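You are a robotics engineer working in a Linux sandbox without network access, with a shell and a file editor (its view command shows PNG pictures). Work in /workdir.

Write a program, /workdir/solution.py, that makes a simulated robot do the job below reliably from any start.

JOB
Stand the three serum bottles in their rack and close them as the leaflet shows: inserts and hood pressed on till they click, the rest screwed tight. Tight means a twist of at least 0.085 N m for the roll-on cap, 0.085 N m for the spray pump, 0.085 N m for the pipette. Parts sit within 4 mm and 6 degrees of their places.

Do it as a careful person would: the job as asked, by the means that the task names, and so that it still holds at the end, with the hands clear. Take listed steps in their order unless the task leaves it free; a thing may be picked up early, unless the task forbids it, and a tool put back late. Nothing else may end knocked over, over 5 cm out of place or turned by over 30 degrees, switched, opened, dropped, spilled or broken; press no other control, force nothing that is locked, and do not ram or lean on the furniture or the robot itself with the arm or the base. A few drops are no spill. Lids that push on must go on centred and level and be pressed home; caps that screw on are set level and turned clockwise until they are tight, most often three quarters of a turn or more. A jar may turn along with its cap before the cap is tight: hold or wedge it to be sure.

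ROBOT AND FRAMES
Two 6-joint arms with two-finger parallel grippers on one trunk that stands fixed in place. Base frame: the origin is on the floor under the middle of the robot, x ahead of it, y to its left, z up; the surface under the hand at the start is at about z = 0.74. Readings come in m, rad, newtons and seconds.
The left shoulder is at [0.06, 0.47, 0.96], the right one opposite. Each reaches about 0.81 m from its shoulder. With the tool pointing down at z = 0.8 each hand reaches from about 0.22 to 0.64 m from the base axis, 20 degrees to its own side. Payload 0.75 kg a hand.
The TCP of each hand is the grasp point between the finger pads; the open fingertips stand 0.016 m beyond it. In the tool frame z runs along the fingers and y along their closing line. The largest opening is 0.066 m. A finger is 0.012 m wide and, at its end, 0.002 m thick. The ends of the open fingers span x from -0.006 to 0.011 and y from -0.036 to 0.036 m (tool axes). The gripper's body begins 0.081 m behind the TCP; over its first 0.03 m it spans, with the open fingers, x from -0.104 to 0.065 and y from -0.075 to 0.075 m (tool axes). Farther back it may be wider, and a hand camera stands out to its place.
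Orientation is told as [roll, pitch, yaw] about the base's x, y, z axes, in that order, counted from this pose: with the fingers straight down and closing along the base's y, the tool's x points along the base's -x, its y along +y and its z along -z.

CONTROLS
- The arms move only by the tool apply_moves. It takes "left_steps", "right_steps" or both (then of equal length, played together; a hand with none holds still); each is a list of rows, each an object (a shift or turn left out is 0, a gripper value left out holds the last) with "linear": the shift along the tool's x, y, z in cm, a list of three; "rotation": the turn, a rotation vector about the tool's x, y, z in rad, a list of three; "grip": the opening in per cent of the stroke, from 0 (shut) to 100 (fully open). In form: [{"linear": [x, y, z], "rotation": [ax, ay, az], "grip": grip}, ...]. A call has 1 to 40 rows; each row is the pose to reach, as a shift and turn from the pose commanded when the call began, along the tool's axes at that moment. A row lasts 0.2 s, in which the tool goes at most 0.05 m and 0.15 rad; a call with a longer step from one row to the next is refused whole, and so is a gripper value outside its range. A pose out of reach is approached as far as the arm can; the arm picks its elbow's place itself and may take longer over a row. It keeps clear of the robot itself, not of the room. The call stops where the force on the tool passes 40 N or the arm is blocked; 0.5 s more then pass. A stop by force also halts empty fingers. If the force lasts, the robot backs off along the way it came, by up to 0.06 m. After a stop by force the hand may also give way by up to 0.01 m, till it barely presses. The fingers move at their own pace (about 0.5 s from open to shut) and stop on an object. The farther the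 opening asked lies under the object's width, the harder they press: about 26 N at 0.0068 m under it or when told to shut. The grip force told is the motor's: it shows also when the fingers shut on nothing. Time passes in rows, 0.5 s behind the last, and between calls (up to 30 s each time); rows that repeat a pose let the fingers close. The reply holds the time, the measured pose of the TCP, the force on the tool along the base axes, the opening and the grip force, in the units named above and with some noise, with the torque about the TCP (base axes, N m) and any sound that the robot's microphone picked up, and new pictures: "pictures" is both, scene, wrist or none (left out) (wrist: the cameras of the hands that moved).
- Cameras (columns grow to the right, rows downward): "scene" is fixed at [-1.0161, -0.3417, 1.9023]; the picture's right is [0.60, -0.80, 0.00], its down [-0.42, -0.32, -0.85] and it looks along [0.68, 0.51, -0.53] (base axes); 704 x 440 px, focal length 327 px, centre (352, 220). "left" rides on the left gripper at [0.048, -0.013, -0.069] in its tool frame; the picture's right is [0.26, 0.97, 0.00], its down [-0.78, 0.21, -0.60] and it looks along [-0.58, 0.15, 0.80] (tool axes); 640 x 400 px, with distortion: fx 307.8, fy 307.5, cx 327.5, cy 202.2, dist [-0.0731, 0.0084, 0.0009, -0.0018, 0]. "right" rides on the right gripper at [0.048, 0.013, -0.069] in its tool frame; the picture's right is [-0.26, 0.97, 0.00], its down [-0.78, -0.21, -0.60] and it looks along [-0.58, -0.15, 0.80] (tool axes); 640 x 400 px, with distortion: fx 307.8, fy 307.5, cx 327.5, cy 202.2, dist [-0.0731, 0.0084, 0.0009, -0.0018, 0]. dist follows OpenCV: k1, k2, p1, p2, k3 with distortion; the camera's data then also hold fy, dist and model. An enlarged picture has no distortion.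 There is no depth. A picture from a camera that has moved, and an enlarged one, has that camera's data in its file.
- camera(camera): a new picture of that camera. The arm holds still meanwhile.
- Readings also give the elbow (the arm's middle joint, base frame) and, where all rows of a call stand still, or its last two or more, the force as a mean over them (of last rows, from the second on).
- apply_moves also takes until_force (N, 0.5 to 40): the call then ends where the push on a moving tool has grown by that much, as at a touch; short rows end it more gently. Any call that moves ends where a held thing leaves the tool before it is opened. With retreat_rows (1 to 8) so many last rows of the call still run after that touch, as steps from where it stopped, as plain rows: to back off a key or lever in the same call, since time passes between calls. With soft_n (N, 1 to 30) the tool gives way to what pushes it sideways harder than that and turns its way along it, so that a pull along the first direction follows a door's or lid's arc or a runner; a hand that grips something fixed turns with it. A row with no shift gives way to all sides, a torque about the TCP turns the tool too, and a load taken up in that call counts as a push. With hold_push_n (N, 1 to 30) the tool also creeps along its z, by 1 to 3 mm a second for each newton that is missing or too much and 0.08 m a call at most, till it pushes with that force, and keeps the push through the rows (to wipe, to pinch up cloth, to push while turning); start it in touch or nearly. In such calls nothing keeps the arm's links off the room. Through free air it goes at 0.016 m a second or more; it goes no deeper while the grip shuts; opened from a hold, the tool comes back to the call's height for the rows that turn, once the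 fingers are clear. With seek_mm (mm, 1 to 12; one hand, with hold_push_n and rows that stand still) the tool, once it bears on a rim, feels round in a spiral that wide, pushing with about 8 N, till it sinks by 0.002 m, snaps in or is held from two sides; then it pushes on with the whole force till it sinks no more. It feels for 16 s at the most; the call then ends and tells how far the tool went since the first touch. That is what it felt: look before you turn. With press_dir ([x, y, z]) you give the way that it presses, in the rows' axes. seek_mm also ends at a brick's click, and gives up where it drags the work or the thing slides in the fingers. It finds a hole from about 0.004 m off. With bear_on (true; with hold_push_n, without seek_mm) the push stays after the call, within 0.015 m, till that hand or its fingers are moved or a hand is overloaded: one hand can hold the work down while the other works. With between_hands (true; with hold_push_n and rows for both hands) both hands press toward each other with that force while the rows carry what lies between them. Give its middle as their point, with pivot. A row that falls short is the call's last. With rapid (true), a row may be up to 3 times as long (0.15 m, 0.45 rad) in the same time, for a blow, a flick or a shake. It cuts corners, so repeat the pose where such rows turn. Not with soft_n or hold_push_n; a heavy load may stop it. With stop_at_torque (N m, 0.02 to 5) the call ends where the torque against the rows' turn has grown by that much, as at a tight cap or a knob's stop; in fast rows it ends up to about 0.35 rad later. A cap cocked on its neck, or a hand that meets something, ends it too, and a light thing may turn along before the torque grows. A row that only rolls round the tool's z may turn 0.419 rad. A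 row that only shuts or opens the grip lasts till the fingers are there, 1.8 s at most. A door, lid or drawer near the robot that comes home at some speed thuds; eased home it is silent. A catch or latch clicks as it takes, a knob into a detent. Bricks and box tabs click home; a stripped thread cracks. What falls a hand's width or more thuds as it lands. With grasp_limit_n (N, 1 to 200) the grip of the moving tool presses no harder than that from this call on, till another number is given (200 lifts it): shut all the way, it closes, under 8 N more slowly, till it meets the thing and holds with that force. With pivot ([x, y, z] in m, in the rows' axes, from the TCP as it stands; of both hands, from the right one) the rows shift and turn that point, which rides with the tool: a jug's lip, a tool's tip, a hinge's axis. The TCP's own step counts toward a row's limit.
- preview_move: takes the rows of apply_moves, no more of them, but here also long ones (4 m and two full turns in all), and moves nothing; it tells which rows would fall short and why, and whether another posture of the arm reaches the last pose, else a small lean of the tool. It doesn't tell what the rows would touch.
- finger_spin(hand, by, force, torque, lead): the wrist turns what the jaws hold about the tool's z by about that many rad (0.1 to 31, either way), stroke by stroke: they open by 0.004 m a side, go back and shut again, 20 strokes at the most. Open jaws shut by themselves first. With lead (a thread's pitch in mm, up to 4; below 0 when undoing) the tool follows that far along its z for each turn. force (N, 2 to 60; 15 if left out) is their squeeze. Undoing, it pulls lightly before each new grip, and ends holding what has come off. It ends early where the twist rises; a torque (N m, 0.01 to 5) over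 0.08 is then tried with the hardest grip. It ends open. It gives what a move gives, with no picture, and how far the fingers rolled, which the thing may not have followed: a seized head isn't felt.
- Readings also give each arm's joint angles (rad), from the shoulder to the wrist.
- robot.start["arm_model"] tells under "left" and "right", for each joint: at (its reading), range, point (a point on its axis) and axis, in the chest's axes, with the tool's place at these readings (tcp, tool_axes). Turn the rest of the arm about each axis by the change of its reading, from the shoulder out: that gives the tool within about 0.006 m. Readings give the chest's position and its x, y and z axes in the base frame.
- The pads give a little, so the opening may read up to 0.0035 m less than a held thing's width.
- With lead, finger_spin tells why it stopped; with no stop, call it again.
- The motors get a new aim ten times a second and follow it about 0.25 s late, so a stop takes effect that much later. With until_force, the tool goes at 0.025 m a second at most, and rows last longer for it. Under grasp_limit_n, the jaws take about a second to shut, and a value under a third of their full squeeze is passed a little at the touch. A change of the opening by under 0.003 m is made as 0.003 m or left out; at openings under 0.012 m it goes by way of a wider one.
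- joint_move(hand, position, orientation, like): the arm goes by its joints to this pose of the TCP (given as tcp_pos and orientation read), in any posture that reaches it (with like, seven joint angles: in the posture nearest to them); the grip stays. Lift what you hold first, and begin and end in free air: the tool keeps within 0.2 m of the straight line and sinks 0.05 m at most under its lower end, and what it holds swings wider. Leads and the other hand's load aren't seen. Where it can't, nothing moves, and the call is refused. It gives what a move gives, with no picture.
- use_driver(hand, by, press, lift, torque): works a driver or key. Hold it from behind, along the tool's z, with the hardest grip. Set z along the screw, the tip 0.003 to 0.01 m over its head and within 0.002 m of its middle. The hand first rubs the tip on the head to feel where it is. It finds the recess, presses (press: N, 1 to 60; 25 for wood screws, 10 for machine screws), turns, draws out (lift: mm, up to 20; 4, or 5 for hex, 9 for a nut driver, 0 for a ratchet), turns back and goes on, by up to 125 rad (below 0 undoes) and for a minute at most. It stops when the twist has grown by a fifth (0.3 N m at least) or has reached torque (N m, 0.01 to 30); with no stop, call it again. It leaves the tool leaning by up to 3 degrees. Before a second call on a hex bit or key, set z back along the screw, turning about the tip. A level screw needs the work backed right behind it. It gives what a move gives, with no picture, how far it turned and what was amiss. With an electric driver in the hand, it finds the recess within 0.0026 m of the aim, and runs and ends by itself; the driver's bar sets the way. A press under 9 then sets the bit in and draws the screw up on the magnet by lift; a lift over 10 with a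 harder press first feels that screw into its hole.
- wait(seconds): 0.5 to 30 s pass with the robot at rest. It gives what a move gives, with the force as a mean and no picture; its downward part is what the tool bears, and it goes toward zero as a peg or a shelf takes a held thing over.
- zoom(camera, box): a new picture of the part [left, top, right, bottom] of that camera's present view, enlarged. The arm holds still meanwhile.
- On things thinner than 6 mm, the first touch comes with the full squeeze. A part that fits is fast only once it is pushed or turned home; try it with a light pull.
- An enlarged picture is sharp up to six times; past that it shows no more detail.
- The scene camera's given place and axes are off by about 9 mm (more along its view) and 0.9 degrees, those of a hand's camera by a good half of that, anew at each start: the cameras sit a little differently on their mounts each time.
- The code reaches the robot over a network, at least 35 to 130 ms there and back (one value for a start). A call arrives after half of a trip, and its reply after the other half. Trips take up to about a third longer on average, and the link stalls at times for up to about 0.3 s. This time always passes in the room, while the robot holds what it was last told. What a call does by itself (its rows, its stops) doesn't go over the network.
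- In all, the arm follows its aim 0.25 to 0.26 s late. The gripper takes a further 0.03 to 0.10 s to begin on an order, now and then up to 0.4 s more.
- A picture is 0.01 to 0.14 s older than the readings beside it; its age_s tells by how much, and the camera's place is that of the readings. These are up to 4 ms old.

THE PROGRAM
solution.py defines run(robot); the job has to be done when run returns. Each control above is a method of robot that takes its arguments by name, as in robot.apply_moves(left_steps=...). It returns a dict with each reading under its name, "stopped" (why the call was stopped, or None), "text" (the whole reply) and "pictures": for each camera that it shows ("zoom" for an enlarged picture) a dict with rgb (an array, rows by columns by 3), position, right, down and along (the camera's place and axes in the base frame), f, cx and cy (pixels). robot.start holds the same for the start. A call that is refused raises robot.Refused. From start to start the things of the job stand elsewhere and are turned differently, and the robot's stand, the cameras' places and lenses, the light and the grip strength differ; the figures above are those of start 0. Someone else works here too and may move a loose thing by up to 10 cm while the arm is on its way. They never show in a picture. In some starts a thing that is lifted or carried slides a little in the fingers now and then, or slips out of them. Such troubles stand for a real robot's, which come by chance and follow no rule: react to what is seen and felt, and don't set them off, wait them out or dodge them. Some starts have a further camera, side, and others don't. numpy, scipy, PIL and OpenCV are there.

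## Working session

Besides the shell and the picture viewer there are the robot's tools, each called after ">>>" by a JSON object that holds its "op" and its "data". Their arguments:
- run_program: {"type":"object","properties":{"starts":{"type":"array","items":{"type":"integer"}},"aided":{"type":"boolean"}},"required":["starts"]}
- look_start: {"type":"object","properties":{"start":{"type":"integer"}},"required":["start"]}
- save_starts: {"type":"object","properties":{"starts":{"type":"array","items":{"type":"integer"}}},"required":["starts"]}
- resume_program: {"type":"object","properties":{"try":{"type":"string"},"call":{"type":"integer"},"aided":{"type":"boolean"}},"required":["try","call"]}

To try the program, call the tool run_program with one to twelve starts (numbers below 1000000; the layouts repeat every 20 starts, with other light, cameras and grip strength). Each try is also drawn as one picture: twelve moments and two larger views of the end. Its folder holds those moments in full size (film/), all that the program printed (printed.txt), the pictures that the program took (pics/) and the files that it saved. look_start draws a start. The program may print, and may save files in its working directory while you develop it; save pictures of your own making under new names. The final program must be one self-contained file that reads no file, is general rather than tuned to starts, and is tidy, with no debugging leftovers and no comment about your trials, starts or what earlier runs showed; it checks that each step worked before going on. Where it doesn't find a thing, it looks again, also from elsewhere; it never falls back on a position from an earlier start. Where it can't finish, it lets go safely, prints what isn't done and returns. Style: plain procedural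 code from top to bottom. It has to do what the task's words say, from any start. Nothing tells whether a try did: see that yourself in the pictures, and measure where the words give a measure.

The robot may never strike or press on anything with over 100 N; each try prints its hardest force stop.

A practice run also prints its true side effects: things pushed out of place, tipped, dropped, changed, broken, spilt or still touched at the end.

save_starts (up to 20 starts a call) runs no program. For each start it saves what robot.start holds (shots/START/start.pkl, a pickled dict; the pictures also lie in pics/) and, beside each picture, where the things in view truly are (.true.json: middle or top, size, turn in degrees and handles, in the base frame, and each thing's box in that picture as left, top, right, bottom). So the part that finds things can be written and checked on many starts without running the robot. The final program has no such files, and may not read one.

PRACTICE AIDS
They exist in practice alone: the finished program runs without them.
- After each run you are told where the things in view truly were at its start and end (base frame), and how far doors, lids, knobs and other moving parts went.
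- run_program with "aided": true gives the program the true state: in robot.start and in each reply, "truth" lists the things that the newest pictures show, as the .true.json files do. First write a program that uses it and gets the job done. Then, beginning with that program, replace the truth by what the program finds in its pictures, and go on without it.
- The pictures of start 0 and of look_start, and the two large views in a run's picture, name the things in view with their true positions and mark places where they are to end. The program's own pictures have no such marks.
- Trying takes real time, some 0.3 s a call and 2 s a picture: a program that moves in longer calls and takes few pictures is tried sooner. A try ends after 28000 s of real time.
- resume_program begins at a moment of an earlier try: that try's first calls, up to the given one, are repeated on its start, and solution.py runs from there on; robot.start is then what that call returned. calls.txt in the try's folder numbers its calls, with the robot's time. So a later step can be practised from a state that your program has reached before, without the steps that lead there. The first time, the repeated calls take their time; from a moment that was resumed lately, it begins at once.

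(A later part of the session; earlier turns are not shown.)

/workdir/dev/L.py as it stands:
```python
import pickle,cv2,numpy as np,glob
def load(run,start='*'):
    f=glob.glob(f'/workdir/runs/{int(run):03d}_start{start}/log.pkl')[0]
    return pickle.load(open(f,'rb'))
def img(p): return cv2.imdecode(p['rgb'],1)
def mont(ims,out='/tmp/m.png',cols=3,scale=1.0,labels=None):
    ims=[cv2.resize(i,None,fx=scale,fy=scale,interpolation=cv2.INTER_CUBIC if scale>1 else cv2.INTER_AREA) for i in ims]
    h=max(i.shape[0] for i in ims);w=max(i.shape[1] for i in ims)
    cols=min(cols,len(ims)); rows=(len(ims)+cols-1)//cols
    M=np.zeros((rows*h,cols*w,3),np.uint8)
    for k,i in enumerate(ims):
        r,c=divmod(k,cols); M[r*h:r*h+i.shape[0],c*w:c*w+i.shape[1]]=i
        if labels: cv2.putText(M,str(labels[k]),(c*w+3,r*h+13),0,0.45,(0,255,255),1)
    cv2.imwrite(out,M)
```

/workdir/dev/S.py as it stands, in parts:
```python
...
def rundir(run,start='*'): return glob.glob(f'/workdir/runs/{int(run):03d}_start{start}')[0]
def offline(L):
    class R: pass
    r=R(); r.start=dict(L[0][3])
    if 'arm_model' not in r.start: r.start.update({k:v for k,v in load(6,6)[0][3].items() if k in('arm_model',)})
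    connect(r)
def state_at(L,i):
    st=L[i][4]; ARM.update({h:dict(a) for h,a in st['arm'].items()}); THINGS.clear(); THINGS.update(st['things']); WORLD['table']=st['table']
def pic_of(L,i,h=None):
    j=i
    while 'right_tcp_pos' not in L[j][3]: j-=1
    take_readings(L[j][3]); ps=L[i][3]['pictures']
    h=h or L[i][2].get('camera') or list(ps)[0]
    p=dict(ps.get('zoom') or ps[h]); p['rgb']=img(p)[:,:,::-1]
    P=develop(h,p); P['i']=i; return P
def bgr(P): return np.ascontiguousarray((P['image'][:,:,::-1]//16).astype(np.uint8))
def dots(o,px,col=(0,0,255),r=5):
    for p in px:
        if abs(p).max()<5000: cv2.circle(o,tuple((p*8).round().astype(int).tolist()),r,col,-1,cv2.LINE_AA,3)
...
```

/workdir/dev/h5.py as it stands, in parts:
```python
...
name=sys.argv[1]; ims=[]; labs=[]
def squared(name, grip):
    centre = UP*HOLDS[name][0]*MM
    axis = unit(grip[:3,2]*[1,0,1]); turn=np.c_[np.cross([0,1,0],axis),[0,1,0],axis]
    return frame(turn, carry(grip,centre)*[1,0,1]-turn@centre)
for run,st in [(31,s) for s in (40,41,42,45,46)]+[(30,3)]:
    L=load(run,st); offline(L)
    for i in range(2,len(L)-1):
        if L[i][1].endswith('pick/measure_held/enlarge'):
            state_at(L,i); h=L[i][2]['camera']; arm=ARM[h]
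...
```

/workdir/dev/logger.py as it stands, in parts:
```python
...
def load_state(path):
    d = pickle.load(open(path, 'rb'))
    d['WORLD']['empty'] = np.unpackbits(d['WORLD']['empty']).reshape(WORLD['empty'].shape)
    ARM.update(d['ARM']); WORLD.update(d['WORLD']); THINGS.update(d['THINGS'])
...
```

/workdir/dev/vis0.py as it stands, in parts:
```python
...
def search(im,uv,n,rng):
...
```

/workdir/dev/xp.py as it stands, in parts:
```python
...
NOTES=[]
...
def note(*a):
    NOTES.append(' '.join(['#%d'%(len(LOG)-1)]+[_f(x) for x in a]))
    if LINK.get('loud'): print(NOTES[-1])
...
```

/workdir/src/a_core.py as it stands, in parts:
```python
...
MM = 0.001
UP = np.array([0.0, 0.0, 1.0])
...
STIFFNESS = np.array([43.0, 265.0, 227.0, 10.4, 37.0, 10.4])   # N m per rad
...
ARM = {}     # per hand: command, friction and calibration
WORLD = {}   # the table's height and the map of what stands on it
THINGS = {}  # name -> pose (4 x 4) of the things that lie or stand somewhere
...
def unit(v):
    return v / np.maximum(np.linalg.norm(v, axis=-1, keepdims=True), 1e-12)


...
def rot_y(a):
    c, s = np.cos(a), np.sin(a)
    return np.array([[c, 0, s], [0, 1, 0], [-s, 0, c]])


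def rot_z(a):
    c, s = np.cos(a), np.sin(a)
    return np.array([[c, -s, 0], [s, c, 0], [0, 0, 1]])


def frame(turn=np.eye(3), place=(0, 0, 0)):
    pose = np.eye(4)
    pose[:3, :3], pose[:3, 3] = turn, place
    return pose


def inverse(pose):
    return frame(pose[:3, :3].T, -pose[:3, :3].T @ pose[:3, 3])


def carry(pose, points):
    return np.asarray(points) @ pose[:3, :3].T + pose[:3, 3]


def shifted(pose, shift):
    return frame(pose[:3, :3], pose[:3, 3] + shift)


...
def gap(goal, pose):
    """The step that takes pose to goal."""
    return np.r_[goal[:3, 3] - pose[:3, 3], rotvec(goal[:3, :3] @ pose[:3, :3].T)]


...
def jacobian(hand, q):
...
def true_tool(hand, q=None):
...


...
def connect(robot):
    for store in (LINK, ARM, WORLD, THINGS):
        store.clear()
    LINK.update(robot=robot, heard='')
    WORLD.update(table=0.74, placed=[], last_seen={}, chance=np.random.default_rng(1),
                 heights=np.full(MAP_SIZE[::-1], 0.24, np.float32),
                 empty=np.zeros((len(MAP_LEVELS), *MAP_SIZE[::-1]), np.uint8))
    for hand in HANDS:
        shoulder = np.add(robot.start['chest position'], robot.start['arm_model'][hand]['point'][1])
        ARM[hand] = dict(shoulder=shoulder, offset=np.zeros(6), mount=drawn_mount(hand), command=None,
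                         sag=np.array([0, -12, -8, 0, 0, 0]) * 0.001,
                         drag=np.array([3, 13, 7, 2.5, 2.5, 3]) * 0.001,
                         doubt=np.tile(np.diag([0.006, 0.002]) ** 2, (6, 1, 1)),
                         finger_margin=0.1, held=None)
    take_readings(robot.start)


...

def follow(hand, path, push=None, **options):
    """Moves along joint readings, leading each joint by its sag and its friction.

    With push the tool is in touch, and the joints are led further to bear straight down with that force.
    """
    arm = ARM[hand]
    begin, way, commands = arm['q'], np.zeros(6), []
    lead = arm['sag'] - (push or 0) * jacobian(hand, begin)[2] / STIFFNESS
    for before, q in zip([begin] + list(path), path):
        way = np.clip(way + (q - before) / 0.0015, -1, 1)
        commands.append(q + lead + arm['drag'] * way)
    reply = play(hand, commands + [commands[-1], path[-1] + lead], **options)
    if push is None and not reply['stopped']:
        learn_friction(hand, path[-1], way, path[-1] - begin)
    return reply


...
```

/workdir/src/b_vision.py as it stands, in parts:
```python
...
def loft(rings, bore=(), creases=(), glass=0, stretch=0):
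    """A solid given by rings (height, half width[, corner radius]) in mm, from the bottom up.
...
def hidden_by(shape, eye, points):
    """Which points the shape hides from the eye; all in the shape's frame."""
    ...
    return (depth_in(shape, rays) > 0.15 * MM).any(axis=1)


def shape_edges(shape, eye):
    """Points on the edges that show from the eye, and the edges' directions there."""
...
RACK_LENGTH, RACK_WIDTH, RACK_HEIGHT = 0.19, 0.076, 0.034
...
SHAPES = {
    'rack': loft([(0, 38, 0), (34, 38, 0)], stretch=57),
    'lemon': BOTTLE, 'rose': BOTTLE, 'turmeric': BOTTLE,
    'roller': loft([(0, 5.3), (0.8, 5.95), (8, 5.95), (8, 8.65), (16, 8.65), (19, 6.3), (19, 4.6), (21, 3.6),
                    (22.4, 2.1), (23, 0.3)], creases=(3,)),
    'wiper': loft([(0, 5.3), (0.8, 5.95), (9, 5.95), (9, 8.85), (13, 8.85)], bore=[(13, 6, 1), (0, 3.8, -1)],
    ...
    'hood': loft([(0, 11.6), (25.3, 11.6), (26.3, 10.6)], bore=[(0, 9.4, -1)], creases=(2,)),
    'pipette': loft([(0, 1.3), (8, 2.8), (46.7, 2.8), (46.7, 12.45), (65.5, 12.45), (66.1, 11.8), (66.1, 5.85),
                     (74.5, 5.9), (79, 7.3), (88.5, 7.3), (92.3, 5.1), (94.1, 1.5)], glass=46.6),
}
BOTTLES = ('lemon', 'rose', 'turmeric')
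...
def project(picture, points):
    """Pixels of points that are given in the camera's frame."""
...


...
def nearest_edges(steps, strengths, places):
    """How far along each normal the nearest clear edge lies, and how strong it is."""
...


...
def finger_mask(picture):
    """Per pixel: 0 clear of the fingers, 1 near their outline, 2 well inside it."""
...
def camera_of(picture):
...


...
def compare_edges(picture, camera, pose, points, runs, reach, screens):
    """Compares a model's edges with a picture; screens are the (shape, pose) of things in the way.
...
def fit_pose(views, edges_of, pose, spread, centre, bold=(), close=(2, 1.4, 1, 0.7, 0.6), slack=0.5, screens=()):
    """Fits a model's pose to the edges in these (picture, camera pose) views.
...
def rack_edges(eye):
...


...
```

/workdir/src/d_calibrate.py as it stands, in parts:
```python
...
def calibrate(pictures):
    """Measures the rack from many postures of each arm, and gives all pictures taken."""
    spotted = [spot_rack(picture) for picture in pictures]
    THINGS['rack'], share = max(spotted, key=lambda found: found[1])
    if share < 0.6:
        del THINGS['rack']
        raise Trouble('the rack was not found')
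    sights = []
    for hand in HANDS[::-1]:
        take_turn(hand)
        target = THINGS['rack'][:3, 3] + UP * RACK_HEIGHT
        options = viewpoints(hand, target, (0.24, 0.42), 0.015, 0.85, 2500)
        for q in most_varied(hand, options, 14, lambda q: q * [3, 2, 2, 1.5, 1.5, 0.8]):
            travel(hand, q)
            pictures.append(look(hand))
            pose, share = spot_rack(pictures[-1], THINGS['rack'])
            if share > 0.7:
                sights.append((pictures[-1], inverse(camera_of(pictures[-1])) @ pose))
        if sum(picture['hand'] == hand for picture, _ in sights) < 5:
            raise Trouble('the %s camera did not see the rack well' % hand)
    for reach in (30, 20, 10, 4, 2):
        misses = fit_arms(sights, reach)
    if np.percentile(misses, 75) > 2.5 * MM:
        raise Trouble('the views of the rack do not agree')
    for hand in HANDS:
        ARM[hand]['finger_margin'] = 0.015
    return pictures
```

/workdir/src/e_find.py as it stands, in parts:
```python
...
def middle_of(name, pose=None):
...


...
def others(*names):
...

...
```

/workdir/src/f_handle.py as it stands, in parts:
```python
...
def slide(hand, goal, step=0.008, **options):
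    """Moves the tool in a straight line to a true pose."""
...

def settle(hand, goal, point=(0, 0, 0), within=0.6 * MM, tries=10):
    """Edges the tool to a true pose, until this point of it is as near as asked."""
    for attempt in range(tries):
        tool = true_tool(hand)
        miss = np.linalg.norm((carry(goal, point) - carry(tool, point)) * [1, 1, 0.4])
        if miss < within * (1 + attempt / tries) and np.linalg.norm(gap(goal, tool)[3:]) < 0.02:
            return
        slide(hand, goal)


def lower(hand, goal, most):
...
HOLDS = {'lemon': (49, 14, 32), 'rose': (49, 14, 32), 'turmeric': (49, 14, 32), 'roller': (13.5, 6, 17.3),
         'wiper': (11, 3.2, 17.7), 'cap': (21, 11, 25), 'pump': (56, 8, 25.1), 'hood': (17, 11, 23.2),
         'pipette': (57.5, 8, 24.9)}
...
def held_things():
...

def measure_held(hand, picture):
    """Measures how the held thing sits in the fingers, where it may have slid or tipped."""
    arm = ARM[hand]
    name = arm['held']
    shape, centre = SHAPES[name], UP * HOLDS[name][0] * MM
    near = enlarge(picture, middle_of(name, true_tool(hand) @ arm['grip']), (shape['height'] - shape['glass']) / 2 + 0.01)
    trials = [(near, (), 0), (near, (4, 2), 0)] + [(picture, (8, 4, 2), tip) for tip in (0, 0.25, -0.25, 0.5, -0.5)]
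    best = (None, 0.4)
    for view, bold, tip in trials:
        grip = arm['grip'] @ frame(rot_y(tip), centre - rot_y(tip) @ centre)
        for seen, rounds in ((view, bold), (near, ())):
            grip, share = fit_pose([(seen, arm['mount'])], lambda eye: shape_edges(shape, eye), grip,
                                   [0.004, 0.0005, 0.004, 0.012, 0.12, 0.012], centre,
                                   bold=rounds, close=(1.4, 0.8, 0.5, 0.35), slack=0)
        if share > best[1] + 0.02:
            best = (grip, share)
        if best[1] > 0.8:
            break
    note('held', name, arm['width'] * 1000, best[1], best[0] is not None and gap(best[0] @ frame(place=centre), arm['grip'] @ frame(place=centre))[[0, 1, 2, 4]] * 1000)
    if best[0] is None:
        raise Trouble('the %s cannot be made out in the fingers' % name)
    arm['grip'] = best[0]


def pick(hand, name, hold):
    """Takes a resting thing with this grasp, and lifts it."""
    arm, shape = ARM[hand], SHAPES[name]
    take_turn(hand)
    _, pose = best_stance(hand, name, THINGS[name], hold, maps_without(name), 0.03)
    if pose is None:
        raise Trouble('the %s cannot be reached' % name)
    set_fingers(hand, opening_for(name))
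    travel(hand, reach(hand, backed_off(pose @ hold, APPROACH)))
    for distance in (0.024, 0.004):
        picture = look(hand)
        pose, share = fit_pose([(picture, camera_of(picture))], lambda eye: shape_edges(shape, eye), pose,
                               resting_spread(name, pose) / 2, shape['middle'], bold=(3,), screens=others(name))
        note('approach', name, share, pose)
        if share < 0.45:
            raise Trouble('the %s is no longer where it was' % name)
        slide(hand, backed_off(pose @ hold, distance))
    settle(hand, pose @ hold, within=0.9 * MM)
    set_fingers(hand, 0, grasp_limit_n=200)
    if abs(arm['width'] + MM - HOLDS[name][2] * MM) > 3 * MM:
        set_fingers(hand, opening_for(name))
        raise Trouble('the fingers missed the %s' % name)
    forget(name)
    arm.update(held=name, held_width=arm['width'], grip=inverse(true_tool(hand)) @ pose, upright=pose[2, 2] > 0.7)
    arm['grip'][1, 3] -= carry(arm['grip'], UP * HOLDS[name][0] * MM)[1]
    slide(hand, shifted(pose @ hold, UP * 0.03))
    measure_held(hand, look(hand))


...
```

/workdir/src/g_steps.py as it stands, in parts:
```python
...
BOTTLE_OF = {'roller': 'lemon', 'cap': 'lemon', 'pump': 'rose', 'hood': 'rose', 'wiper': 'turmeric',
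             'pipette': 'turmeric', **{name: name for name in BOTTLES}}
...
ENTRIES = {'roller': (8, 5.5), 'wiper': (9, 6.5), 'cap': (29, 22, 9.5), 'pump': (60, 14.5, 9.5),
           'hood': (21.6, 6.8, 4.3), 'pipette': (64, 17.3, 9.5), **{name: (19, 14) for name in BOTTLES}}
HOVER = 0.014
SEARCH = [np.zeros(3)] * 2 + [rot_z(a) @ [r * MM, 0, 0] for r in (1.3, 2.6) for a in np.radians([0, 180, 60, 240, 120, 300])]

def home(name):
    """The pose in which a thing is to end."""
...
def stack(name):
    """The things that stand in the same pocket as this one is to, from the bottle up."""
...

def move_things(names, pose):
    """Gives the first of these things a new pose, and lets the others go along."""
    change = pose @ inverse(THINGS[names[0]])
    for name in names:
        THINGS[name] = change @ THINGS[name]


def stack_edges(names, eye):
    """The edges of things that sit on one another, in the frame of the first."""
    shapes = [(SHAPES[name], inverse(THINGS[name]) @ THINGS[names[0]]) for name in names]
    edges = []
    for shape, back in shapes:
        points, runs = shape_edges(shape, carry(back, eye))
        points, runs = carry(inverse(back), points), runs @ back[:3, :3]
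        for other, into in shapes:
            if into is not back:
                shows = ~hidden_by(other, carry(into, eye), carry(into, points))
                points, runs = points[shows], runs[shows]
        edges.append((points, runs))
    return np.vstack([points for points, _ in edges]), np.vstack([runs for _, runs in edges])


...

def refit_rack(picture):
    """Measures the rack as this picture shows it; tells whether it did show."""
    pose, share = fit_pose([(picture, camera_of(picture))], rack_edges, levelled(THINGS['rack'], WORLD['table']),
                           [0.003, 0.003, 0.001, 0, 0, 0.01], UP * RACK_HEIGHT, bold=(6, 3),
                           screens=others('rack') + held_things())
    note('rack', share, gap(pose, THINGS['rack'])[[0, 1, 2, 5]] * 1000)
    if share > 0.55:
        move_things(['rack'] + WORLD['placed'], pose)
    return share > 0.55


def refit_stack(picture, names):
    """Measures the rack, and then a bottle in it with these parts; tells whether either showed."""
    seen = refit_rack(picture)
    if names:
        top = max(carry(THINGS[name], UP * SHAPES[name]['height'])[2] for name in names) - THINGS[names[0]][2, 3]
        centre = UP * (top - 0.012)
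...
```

View /tmp/m.png

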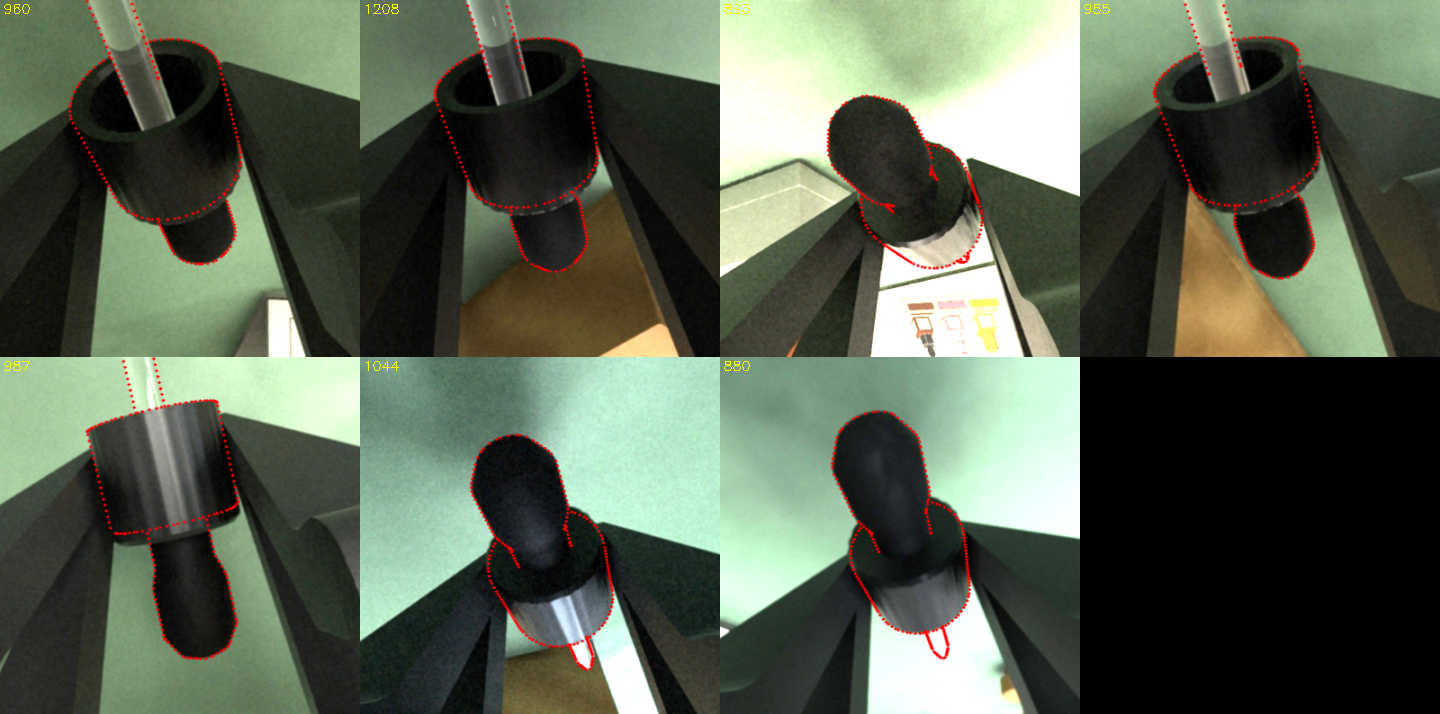

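```bash
cd /workdir/dev; cat > h6.py <<'E'
from S import *
import sys
from scipy.optimize import minimize
name='pipette'; data=[]
for run,st in [(31,s) for s in (40,41,42,45,46)]+[(30,3)]:
    L=load(run,st); offline(L)
    for i in range(2,len(L)-1):
        h=L[i][2].get('camera')
        if L[i][1].endswith('pick/measure_held/enlarge') and L[i][4]['arm'][h]['held']==name:
            state_at(L,i+1); p=pic_of(L,i,h); finger_mask(p); data.append([p,ARM[h]['mount'],ARM[h]['grip'],dict(ARM[h])])
        if L[i][1].endswith('inspect/enlarge') and i>L_start if (L_start:=pickle.load(open(rundir(run,st)+'/st_pipette.pkl','rb'))['calls'] if i==2 else L_start) else 0:
            j=i
            while 'inspect' in L[j][1]: j+=1
            state_at(L,j); p=pic_of(L,i,h); finger_mask(p); data.append([p,camera_of(p),THINGS[name],dict(ARM[h])])
print(len(data))
def make(x): return loft([(0,1.3),(8,2.8),(46.7,2.8),(46.7,12.45),(x[0],12.45),(x[0]+0.3,x[1]),(x[2],x[1]),(x[2]+0.6,x[1]-0.6),(x[2]+0.6,x[3]),(x[4],x[3]),(x[5],x[6]),(x[7],x[6]),(x[8],x[9]),(x[10],1.5)],glass=46.6)
def cost(x,keep=False):
    shape=make(x); tot=0
    for d in data:
        p,cam,pose,arm=d; ARM[p['hand']]=arm
        pose,_=fit_pose([(p,cam)],lambda e:shape_edges(shape,e),pose,[0.003]*3+[0.1,0.1,0],shape['middle'],close=(1.5,1,0.7) if keep else (0.8,0.8),slack=0)
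        if keep: d[2]=pose
        eye=carry(inverse(pose),cam[:3,3]); sc=p['lens'][0,0]/np.linalg.norm(eye-shape['middle'])
        f=compare_edges(p,cam,pose,*shape_edges(shape,eye),2*MM*sc,())
        m,s=nearest_edges(*f[2]); tot+=np.mean(np.log1p((m[s>0.05]/sc/0.0003)**2))
    return tot/len(data)
x=np.array([65.5,11.9,66.8,5.85,75,79,7.3,88.5,92.3,5.1,94.1])
for it in range(5):
    print(it,round(cost(x,True),3),x.round(2),flush=True)
    for k in range(len(x)):
        d=np.eye(len(x))[k]*(0.6 if k in(0,2,4,5,7,8,10) else 0.2)*(1 if it<3 else .5); c=[cost(x+s*d) for s in(-1,0,1)]
        cur=c[0]-2*c[1]+c[2]; x=x+d*(np.clip((c[0]-c[2])/2/cur,-1,1) if cur>0 else np.argmin(c)-1)
        x[2]=max(x[2],x[0]+0.4)
print(cost(x,True),x.round(2)); shape=make(x); ims=[]
for p,cam,pose,arm in data[::3]:
    o=cv2.convertScaleAbs(bgr(p),alpha=2.5); C=inverse(cam)@pose; dots(o,project(p,carry(C,shape_edges(shape,inverse(C)[:3,3])[0])),r=6); ims.append(o[:,120:520])
mont(ims,cols=4,scale=0.8)
E
time python3 h6.py
```

```text
28
0 0.572 [65.5  11.9  66.8   5.85 75.   79.    7.3  88.5  92.3   5.1  94.1 ]
1 0.421 [66.1  12.1  67.17  6.05 74.81 79.03  7.26 88.43 92.27  5.   93.74]
2 0.341 [66.7  12.23 67.49  6.01 74.57 78.43  7.28 88.35 92.32  4.97 93.78]
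3 0.324 [66.48 12.43 67.53  5.99 74.38 78.73  7.32 88.35 92.47  5.17 94.16]
4 0.327 [66.42 12.4  67.68  5.89 74.08 78.79  7.33 88.57 92.45  5.09 94.06]
0.322949970422369 [66.42 12.37 67.76  5.91 74.38 78.83  7.33 88.63 92.46  4.99 94.04]
real	0m35.292s
user	0m34.482s
sys	0m0.231s
```

View /tmp/m.png

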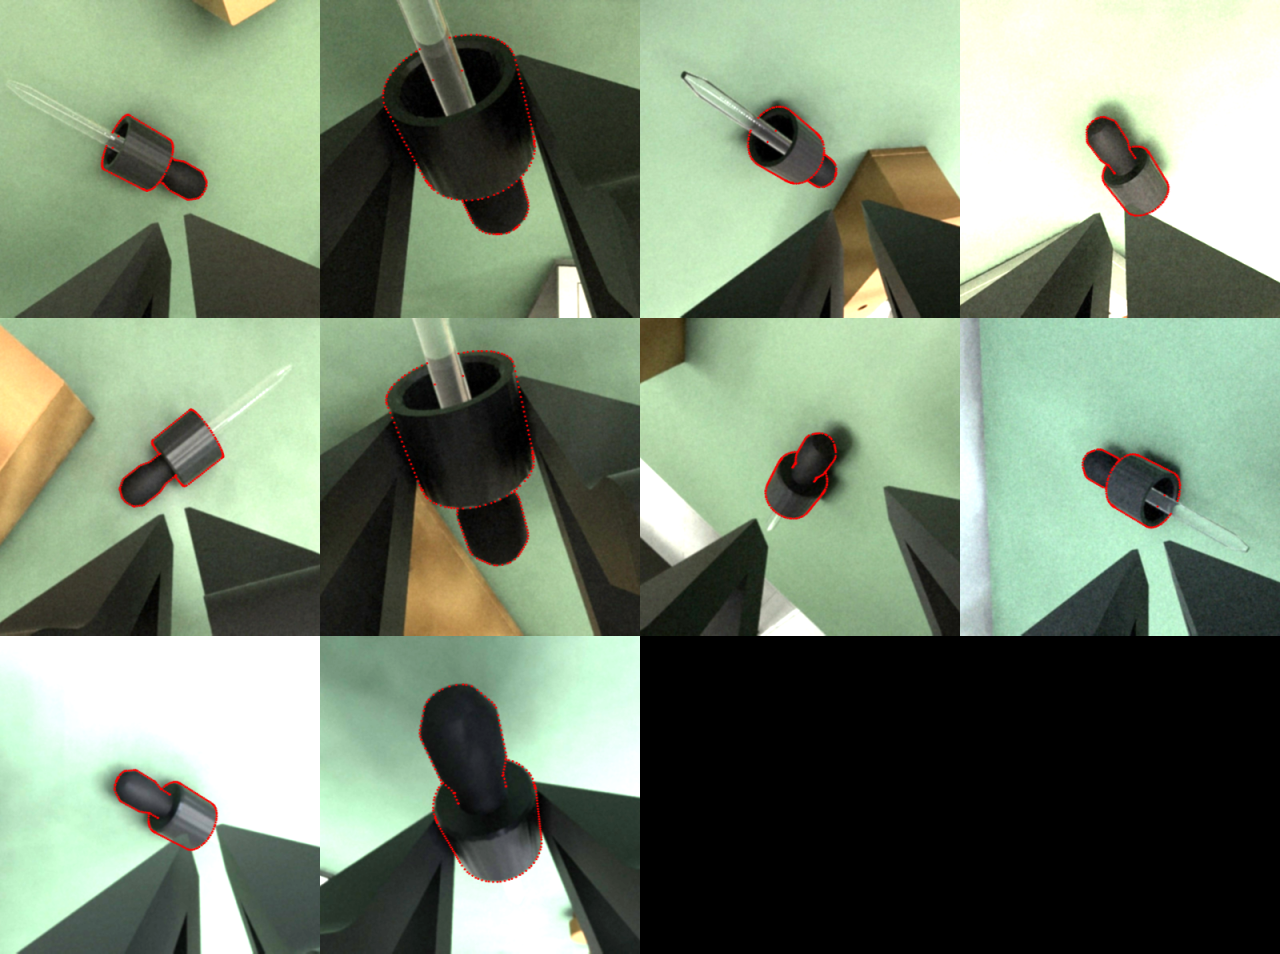

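```bash
cd /workdir; cp -r src src_v030; cat > /tmp/ed.py <<'E'
import sys
def sub(f,a,b,n=1):
    p='/workdir/src/'+f; s=open(p).read()
    assert s.count(a)>=1, (f,a[:60])
    assert n==0 or s.count(a)==n, (f,a[:60],s.count(a))
    open(p,'w').write(s.replace(a,b))
def func(f,name,new):
    import re
    p='/workdir/src/'+f; s=open(p).read()
    m=re.search(r'^def %s\(.*?(?=^\S|\Z)'%name, s, re.S|re.M) if False else None
    i=s.index('\ndef %s('%name)+1; rest=s[i:]; m=re.search(r'\n\n\n(?=\S)',rest); j=i+(m.start()+1 if m else len(rest))
    open(p,'w').write(s[:i]+new.strip('\n')+'\n'+s[j:])
E
cp /tmp/ed.py dev/ed.py; cd dev; cat > /tmp/e1.py <<'E'
from ed import *
sub('b_vision.py','''(46.7, 12.45), (65.5, 12.45), (66.1, 11.8), (66.1, 5.85),
                     (74.5, 5.9), (79, 7.3), (88.5, 7.3), (92.3, 5.1), (94.1, 1.5)]''','''(46.7, 12.45), (67.7, 12.45), (68.4, 11.8), (68.4, 5.9),
                     (74.4, 5.9), (78.8, 7.3), (88.6, 7.3), (92.4, 5), (94.1, 1.5)]''')
sub('a_core.py','def follow(hand, path, push=None, **options):','def follow(hand, path, push=None, aside=0, **options):')
sub('a_core.py','''    With push the tool is in touch, and the joints are led further to bear straight down with that force.
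''','''    With push the tool is in touch, and the joints are led further to bear down with that force.
    aside is a further force, as a vector.
''')
sub('a_core.py',"lead = arm['sag'] - (push or 0) * jacobian(hand, begin)[2] / STIFFNESS","lead = arm['sag'] + (aside - UP * (push or 0)) @ jacobian(hand, begin)[:3] / STIFFNESS")
sub('a_core.py',"placed=[], last_seen={}","placed=[], fast=set(), last_seen={}")
sub('d_calibrate.py',"""        ARM[hand]['finger_margin'] = 0.015
""","""        ARM[hand]['finger_margin'] = 0.015
    WORLD['rack'] = THINGS['rack']
""")
func('f_handle.py','settle','''
def settle(hand, goal, point=(0, 0, 0), within=0.6 * MM, tries=10):
    """Edges the tool to a true pose, until this point of it is as near as asked."""
    for attempt in range(tries):
        tool = true_tool(hand)
        miss = np.linalg.norm((carry(goal, point) - carry(tool, point)) * [1, 1, 0.4])
        if max(miss, 0.04 * np.linalg.norm(gap(goal, tool)[3:])) < within * (1 + attempt / tries):
            return
        slide(hand, goal)
''')
sub('f_handle.py','''def measure_held(hand, picture):''','''def squared(name, grip):
    """The grip as flat pads leave it: the thing midway between them, and parallel to them."""
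    centre, axis = UP * HOLDS[name][0] * MM, unit(grip[:3, 2] * [1, 0, 1])
    turn = np.c_[np.cross([0, 1, 0], axis), [0, 1, 0], axis]
    return frame(turn, carry(grip, centre) * [1, 0, 1] - turn @ centre)


def measure_held(hand, picture):''')
sub('f_handle.py',"grip = arm['grip'] @ frame(rot_y(tip), centre - rot_y(tip) @ centre)","grip = squared(name, arm['grip']) @ frame(rot_y(tip), centre - rot_y(tip) @ centre)")
sub('f_handle.py',"[0.004, 0.0005, 0.004, 0.012, 0.12, 0.012], centre,","[0.004, 0.0004, 0.004, 0.008, 0.12, 0.008], centre,")
sub('f_handle.py',"""    arm.update(held=name, held_width=arm['width'], grip=inverse(true_tool(hand)) @ pose, upright=pose[2, 2] > 0.7)
    arm['grip'][1, 3] -= carry(arm['grip'], UP * HOLDS[name][0] * MM)[1]
    slide(hand, shifted(pose @ hold, UP * 0.03))
""","""    arm.update(held=name, held_width=arm['width'], grip=squared(name, inverse(true_tool(hand)) @ pose),
               upright=pose[2, 2] > 0.7 and name not in ('pump', 'pipette'))
    slide(hand, shifted(pose @ hold, UP * lift_for(name, pose)))
""")
sub('f_handle.py','''def pick(hand, name, hold):''','''def lift_for(name, pose):
    """How far a thing in this pose has to rise to be free."""
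    if not over_home(name, middle_of(name, pose)):
        return 0.03
    return max(home(name)[2, 3] + ENTRIES[name][0] * MM + HOVER - pose[2, 3], 0.01)


def pick(hand, name, hold):''')

sub('g_steps.py',"SEARCH = [np.zeros(3)] * 2 + [rot_z(a) @ [r * MM, 0, 0] for r in (1.3, 2.6) for a in np.radians([0, 180, 60, 240, 120, 300])]",
"""SEARCH = [rot_z(a) @ [-r * MM, 0, 0] for r, count in ((0.3, 2), (1.1, 6), (0.3, 2), (2.1, 6))
          for a in np.radians([0, 60, -60, 180, 120, -120][:count])]""")
sub('g_steps.py','''def move_things(names, pose):''','''def over_home(name, place):
    """Whether this place lies over the pocket or the bottle that is ready to take a thing."""
    return BOTTLE_OF[name] in WORLD['placed'] + [name] and np.linalg.norm(place[:2] - home(name)[:2, 3]) < 0.02


def move_things(names, pose):''')
sub('g_steps.py','''def stack_edges(names, eye):''','''def move_rack(pose):
    """Gives the rack a new pose, with each bottle in the middle of its pocket."""
    THINGS['rack'] = pose
    for name in BOTTLES:
        if name in WORLD['placed']:
            move_things(stack(name), home(name))


def stack_edges(names, eye):''')
sub('g_steps.py','''        points, runs = shape_edges(shape, carry(back, eye))
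        points, runs = carry(inverse(back), points), runs @ back[:3, :3]
        for other, into in shapes:
            if into is not back:
                shows = ~hidden_by(other, carry(into, eye), carry(into, points))
''','''        points, runs = rack_edges(eye) if shape is SHAPES['rack'] else shape_edges(shape, carry(back, eye))
        points, runs = carry(inverse(back), points), runs @ back[:3, :3]
        for other, into in shapes:
            if into is not back:
                shows = ~hidden_by(other, carry(into, eye), carry(into, points))
''')
func('g_steps.py','refit_rack','''
def refit_rack(picture):
    """Measures the rack, with all that stands in it, as this picture shows it; tells whether it did show."""
    before, names, camera = dict(THINGS), ['rack'] + WORLD['placed'], camera_of(picture)
    move_rack(WORLD['rack'])
    edges = stack_edges(names, carry(inverse(THINGS['rack']), camera[:3, 3]))
    pose, share = max((fit_pose([(picture, camera)], lambda eye: edges, THINGS['rack'], [0.002, 0.002, 0.001, 0, 0, 0.012],
                                UP * RACK_HEIGHT, bold=bold, screens=others(*names) + held_things())
                       for bold in ((), (6, 3))), key=lambda found: found[1])
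    note('rack', share, gap(pose, WORLD['rack'])[[0, 1, 2, 5]] * 1000)
    if share > 0.55:
        move_rack(pose)
    else:
        THINGS.update(before)
    return share > 0.55
''')
E
PYTHONPATH=. python3 /tmp/e1.py; cat > h7.py <<'E'
from S import *
import sys,time
new=refit_rack
exec(open('/workdir/src_v030/g_steps.py').read().split('def refit_rack')[1].split('def refit_stack')[0].join(['def old_refit','']))
res=[]
for run,st in [(31,int(s)) for s in sys.argv[1:]]:
    L=load(run,st); offline(L); load_state(rundir(run,st)+'/st_rose.pkl'); anchor0=L[pickle.load(open(rundir(run,st)+'/st_lemon.pkl','rb'))['calls']][4]['things']['rack']
    first=[l[4]['things']['rack'] for l in L[1:] if 'survey' in (l[1] or '')][0]; out=[]
    for i in range(140,min(len(L)-2,1060)):
        if L[i][1].split('/')[-1]=='look' and L[i][1].split('/')[-2] in ('measure','check_seat','come_to'):
            j=i+1+('measure' in L[i][1]); state_at(L,min(j,i+1)); WORLD.update(L[i+1][4]['small']); WORLD['rack']=first
            if 'measure' in L[i][1]: ARM.update({h:dict(a) for h,a in L[i+2][4]['arm'].items()})
            THINGS.update(L[i][4]['things']); p=pic_of(L,i); T0=dict(THINGS); NOTES.clear()
            old_refit(p); a=gap(THINGS['rack'],first)[[0,1,2,5]]*1000; sa=float(NOTES[-1].split()[2]); THINGS.update(T0)
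            t=time.time(); new(p); t=time.time()-t; b=gap(THINGS['rack'],first)[[0,1,2,5]]*1000; sb=float(NOTES[-1].split()[2])
            out.append([i,sa,*a,sb,*b,t])
    o=np.array(out); print(st,len(o),'time %.2f'%o[:,-1].mean(),'fail old',(o[:,1]<=.55).sum(),'new',(o[:,6]<=.55).sum())
    for k,c in (('old',1),('new',6)):
        g=o[o[:,c]>.55][:,c+1:c+5]; print('  ',k,'share %.2f'%o[:,c].mean(),'mean',g.mean(0).round(1),'sd',g.std(0).round(1),'max',abs(g-g.mean(0)).max(0).round(1))
    print('   low:',[(int(r[0]),round(r[1],2),round(r[6],2)) for r in o if r[6]<0.62])
E
(python3 h7.py 40 41 42 > /tmp/a.txt &  python3 h7.py 45 46 47 > /tmp/b.txt; wait); cat /tmp/a.txt /tmp/b.txt | sed 's/np.float64//g'
```

```text
40 44 time 0.08 fail old 4 new 3
   old share 0.76 mean [-0.1 -0.   0.4  0.4] sd [0.4 0.3 0.4 2.6] max [1.2 0.6 1.1 7.1]
   new share 0.66 mean [-0.2  0.1  0.5  2.8] sd [0.4 0.4 0.3 5.6] max [ 1.2  0.9  0.9 13.7]
   low: [(370, (1.0), (0.61)), (388, (0.93), (0.6)), (440, (0.84), (0.56)), (444, (0.72), (0.56)), (456, (0.81), (0.59)), (461, (0.74), (0.52)), (464, (0.7), (0.53)), (512, (0.0), (0.6)), (528, (0.5), (0.56)), (533, (0.87), (0.61)), (536, (0.9), (0.6)), (694, (0.82), (0.57)), (752, (0.69), (0.55)), (916, (0.69), (0.6)), (921, (0.7), (0.6)), (924, (0.67), (0.6))]
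41 39 time 0.09 fail old 3 new 2
   old share 0.74 mean [-0.3  0.1 -0.1 -1.1] sd [0.4 0.7 0.6 2.6] max [0.8 2.5 1.5 6.6]
   new share 0.72 mean [-0.2 -0.2  0.2 -5.3] sd [0.3 0.7 0.4 5.1] max [ 0.8  2.1  0.9 13.7]
   low: [(359, (0.63), (0.6)), (475, (0.65), (0.57)), (479, (0.56), (0.52)), (490, (0.6), (0.55)), (618, (0.7), (0.61)), (639, (0.66), (0.6))]
42 50 time 0.08 fail old 7 new 4
   old share 0.71 mean [ 0.   0.2 -0.   1.3] sd [0.3 0.5 0.4 3.6] max [ 1.3  2.3  1.2 11.5]
   new share 0.68 mean [ 0.3 -0.1  0.2 -1.5] sd [0.5 0.4 0.5 8.5] max [ 1.4  1.1  1.2 18.4]
   low: [(242, (0.72), (0.6)), (323, (0.69), (0.46)), (327, (0.64), (0.51)), (345, (0.79), (0.59)), (348, (0.72), (0.53)), (383, (0.75), (0.58)), (609, (0.7), (0.6)), (726, (0.69), (0.59)), (802, (0.67), (0.59)), (852, (0.79), (0.56)), (857, (0.8), (0.61)), (937, (0.79), (0.56)), (1014, (0.8), (0.42))]
45 54 time 0.09 fail old 13 new 7
   old share 0.61 mean [ 0.3  0.4 -0.5  1.2] sd [0.6 0.6 0.8 3.4] max [ 1.4  1.7  1.6 10.4]
   new share 0.69 mean [ 0.1  0.5 -0.2 -0.2] sd [0.4 0.4 0.4 5.2] max [ 1.   0.8  1.3 14.2]
   low: [(239, (0.69), (0.61)), (242, (0.68), (0.58)), (250, (0.62), (0.53)), (263, (0.68), (0.61)), (289, (0.85), (0.6)), (307, (0.83), (0.58)), (459, (0.64), (0.57)), (463, (0.64), (0.58)), (482, (0.6), (0.59)), (485, (0.61), (0.53)), (674, (0.82), (0.59)), (784, (0.63), (0.58)), (787, (0.67), (0.59)), (864, (0.69), (0.54)), (917, (0.61), (0.55)), (922, (0.73), (0.51)), (925, (0.63), (0.53)), (1021, (1.0), (0.55)), (1033, (0.97), (0.6))]
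46 44 time 0.09 fail old 9 new 1
   old share 0.66 mean [-0.1 -0.1 -0.1  0.2] sd [0.2 0.2 0.2 1.6] max [0.5 0.5 0.6 4.4]
   new share 0.73 mean [-0.1 -0.1 -0.  -0.2] sd [0.3 0.4 0.3 6.8] max [ 0.8  1.5  0.7 22.4]
   low: [(507, (0.86), (0.55)), (512, (0.81), (0.6)), (814, (1.0), (0.58)), (820, (0.61), (0.6)), (823, (0.62), (0.57)), (996, (0.67), (0.61))]
47 55 time 0.06 fail old 6 new 7
   old share 0.73 mean [ 0.2  0.4  0.1 -0. ] sd [0.5 0.4 0.6 5.3] max [ 0.9  1.2  1.6 14.4]
   new share 0.72 mean [-0.1  0.4  0.3 -1.4] sd [0.5 0.3 0.5 7.5] max [ 1.3  0.9  1.6 22.5]
   low: [(499, (0.8), (0.59)), (517, (0.82), (0.61)), (527, (0.79), (0.59)), (596, (0.67), (0.46)), (600, (0.58), (0.47)), (613, (0.64), (0.56)), (618, (0.96), (0.57)), (657, (0.82), (0.55)), (661, (0.8), (0.59)), (676, (0.62), (0.6)), (681, (0.8), (0.61)), (684, (0.76), (0.56)), (909, (0.95), (0.5)), (974, (0.71), (0.6)), (977, (0.72), (0.52)), (1054, (0.69), (0.52)), (1058, (0.75), (0.52))]
```

```bash
cd /workdir/dev; cat > /tmp/e2.py <<'E'
from ed import *
sub('g_steps.py',"rack_edges(eye) if shape is SHAPES['rack'] else shape_edges(shape, carry(back, eye))","shape_edges(shape, carry(back, eye))")
func('g_steps.py','refit_rack','''
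def refit_rack(picture):
    """Measures the rack as this picture shows it; tells whether it did show."""
    move_rack(WORLD['rack'])
    for bold in ((), (6, 3)):
        pose, share = fit_pose([(picture, camera_of(picture))], rack_edges, WORLD['rack'],
                               [0.0015, 0.0015, 0.0008, 0, 0, 0.008], UP * RACK_HEIGHT, bold=bold,
                               screens=others('rack') + held_things())
        note('rack', share, gap(pose, WORLD['rack'])[[0, 1, 2, 5]] * 1000)
        if share > 0.55:
            move_rack(pose)
            return True
    return False
''')
E
PYTHONPATH=. python3 /tmp/e2.py; (python3 h7.py 40 41 42 > /tmp/a.txt &  python3 h7.py 45 46 47 > /tmp/b.txt; wait); cat /tmp/a.txt /tmp/b.txt | sed 's/np.float64//g' | grep -v low
```

```text
40 44 time 0.01 fail old 4 new 4
   old share 0.76 mean [-0.1 -0.   0.4  0.3] sd [0.4 0.3 0.4 2.7] max [1.3 0.6 1.  7.7]
   new share 0.76 mean [-0.   0.   0.3  0.4] sd [0.3 0.3 0.2 2.3] max [0.7 0.5 0.7 4.8]
41 39 time 0.01 fail old 3 new 3
   old share 0.74 mean [-0.3  0.1 -0.1 -1. ] sd [0.4 0.6 0.6 2.5] max [0.9 2.  1.5 6.6]
   new share 0.74 mean [-0.2 -0.  -0.  -0.6] sd [0.3 0.4 0.4 2. ] max [0.8 1.2 1.3 5.6]
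42 50 time 0.01 fail old 7 new 7
   old share 0.71 mean [ 0.1  0.1 -0.   1.5] sd [0.3 0.3 0.4 3.9] max [ 1.3  1.   1.2 11.3]
   new share 0.70 mean [ 0.1  0.1 -0.   1.3] sd [0.2 0.3 0.4 3.7] max [ 0.6  0.9  1.  12.7]
45 54 time 0.01 fail old 13 new 13
   old share 0.62 mean [ 0.3  0.4 -0.6  0.8] sd [0.6 0.6 0.8 3.7] max [ 1.5  1.3  1.5 10.5]
   new share 0.61 mean [ 0.2  0.3 -0.4  0.3] sd [0.5 0.5 0.6 3.2] max [ 1.1  1.   1.2 10.9]
46 44 time 0.01 fail old 9 new 9
   old share 0.65 mean [-0.1 -0.1 -0.1  0.2] sd [0.2 0.2 0.2 1.6] max [0.5 0.5 0.6 4.4]
   new share 0.66 mean [-0.1 -0.1 -0.1  0.2] sd [0.2 0.2 0.2 1.7] max [0.4 0.5 0.5 4.4]
47 55 time 0.01 fail old 6 new 5
   old share 0.73 mean [ 0.2  0.4  0.1 -0. ] sd [0.5 0.4 0.6 5.3] max [ 1.   1.2  1.7 14.4]
   new share 0.73 mean [0.1 0.4 0.1 0.5] sd [0.4 0.4 0.4 4.3] max [ 0.8  1.4  1.2 13.4]
```

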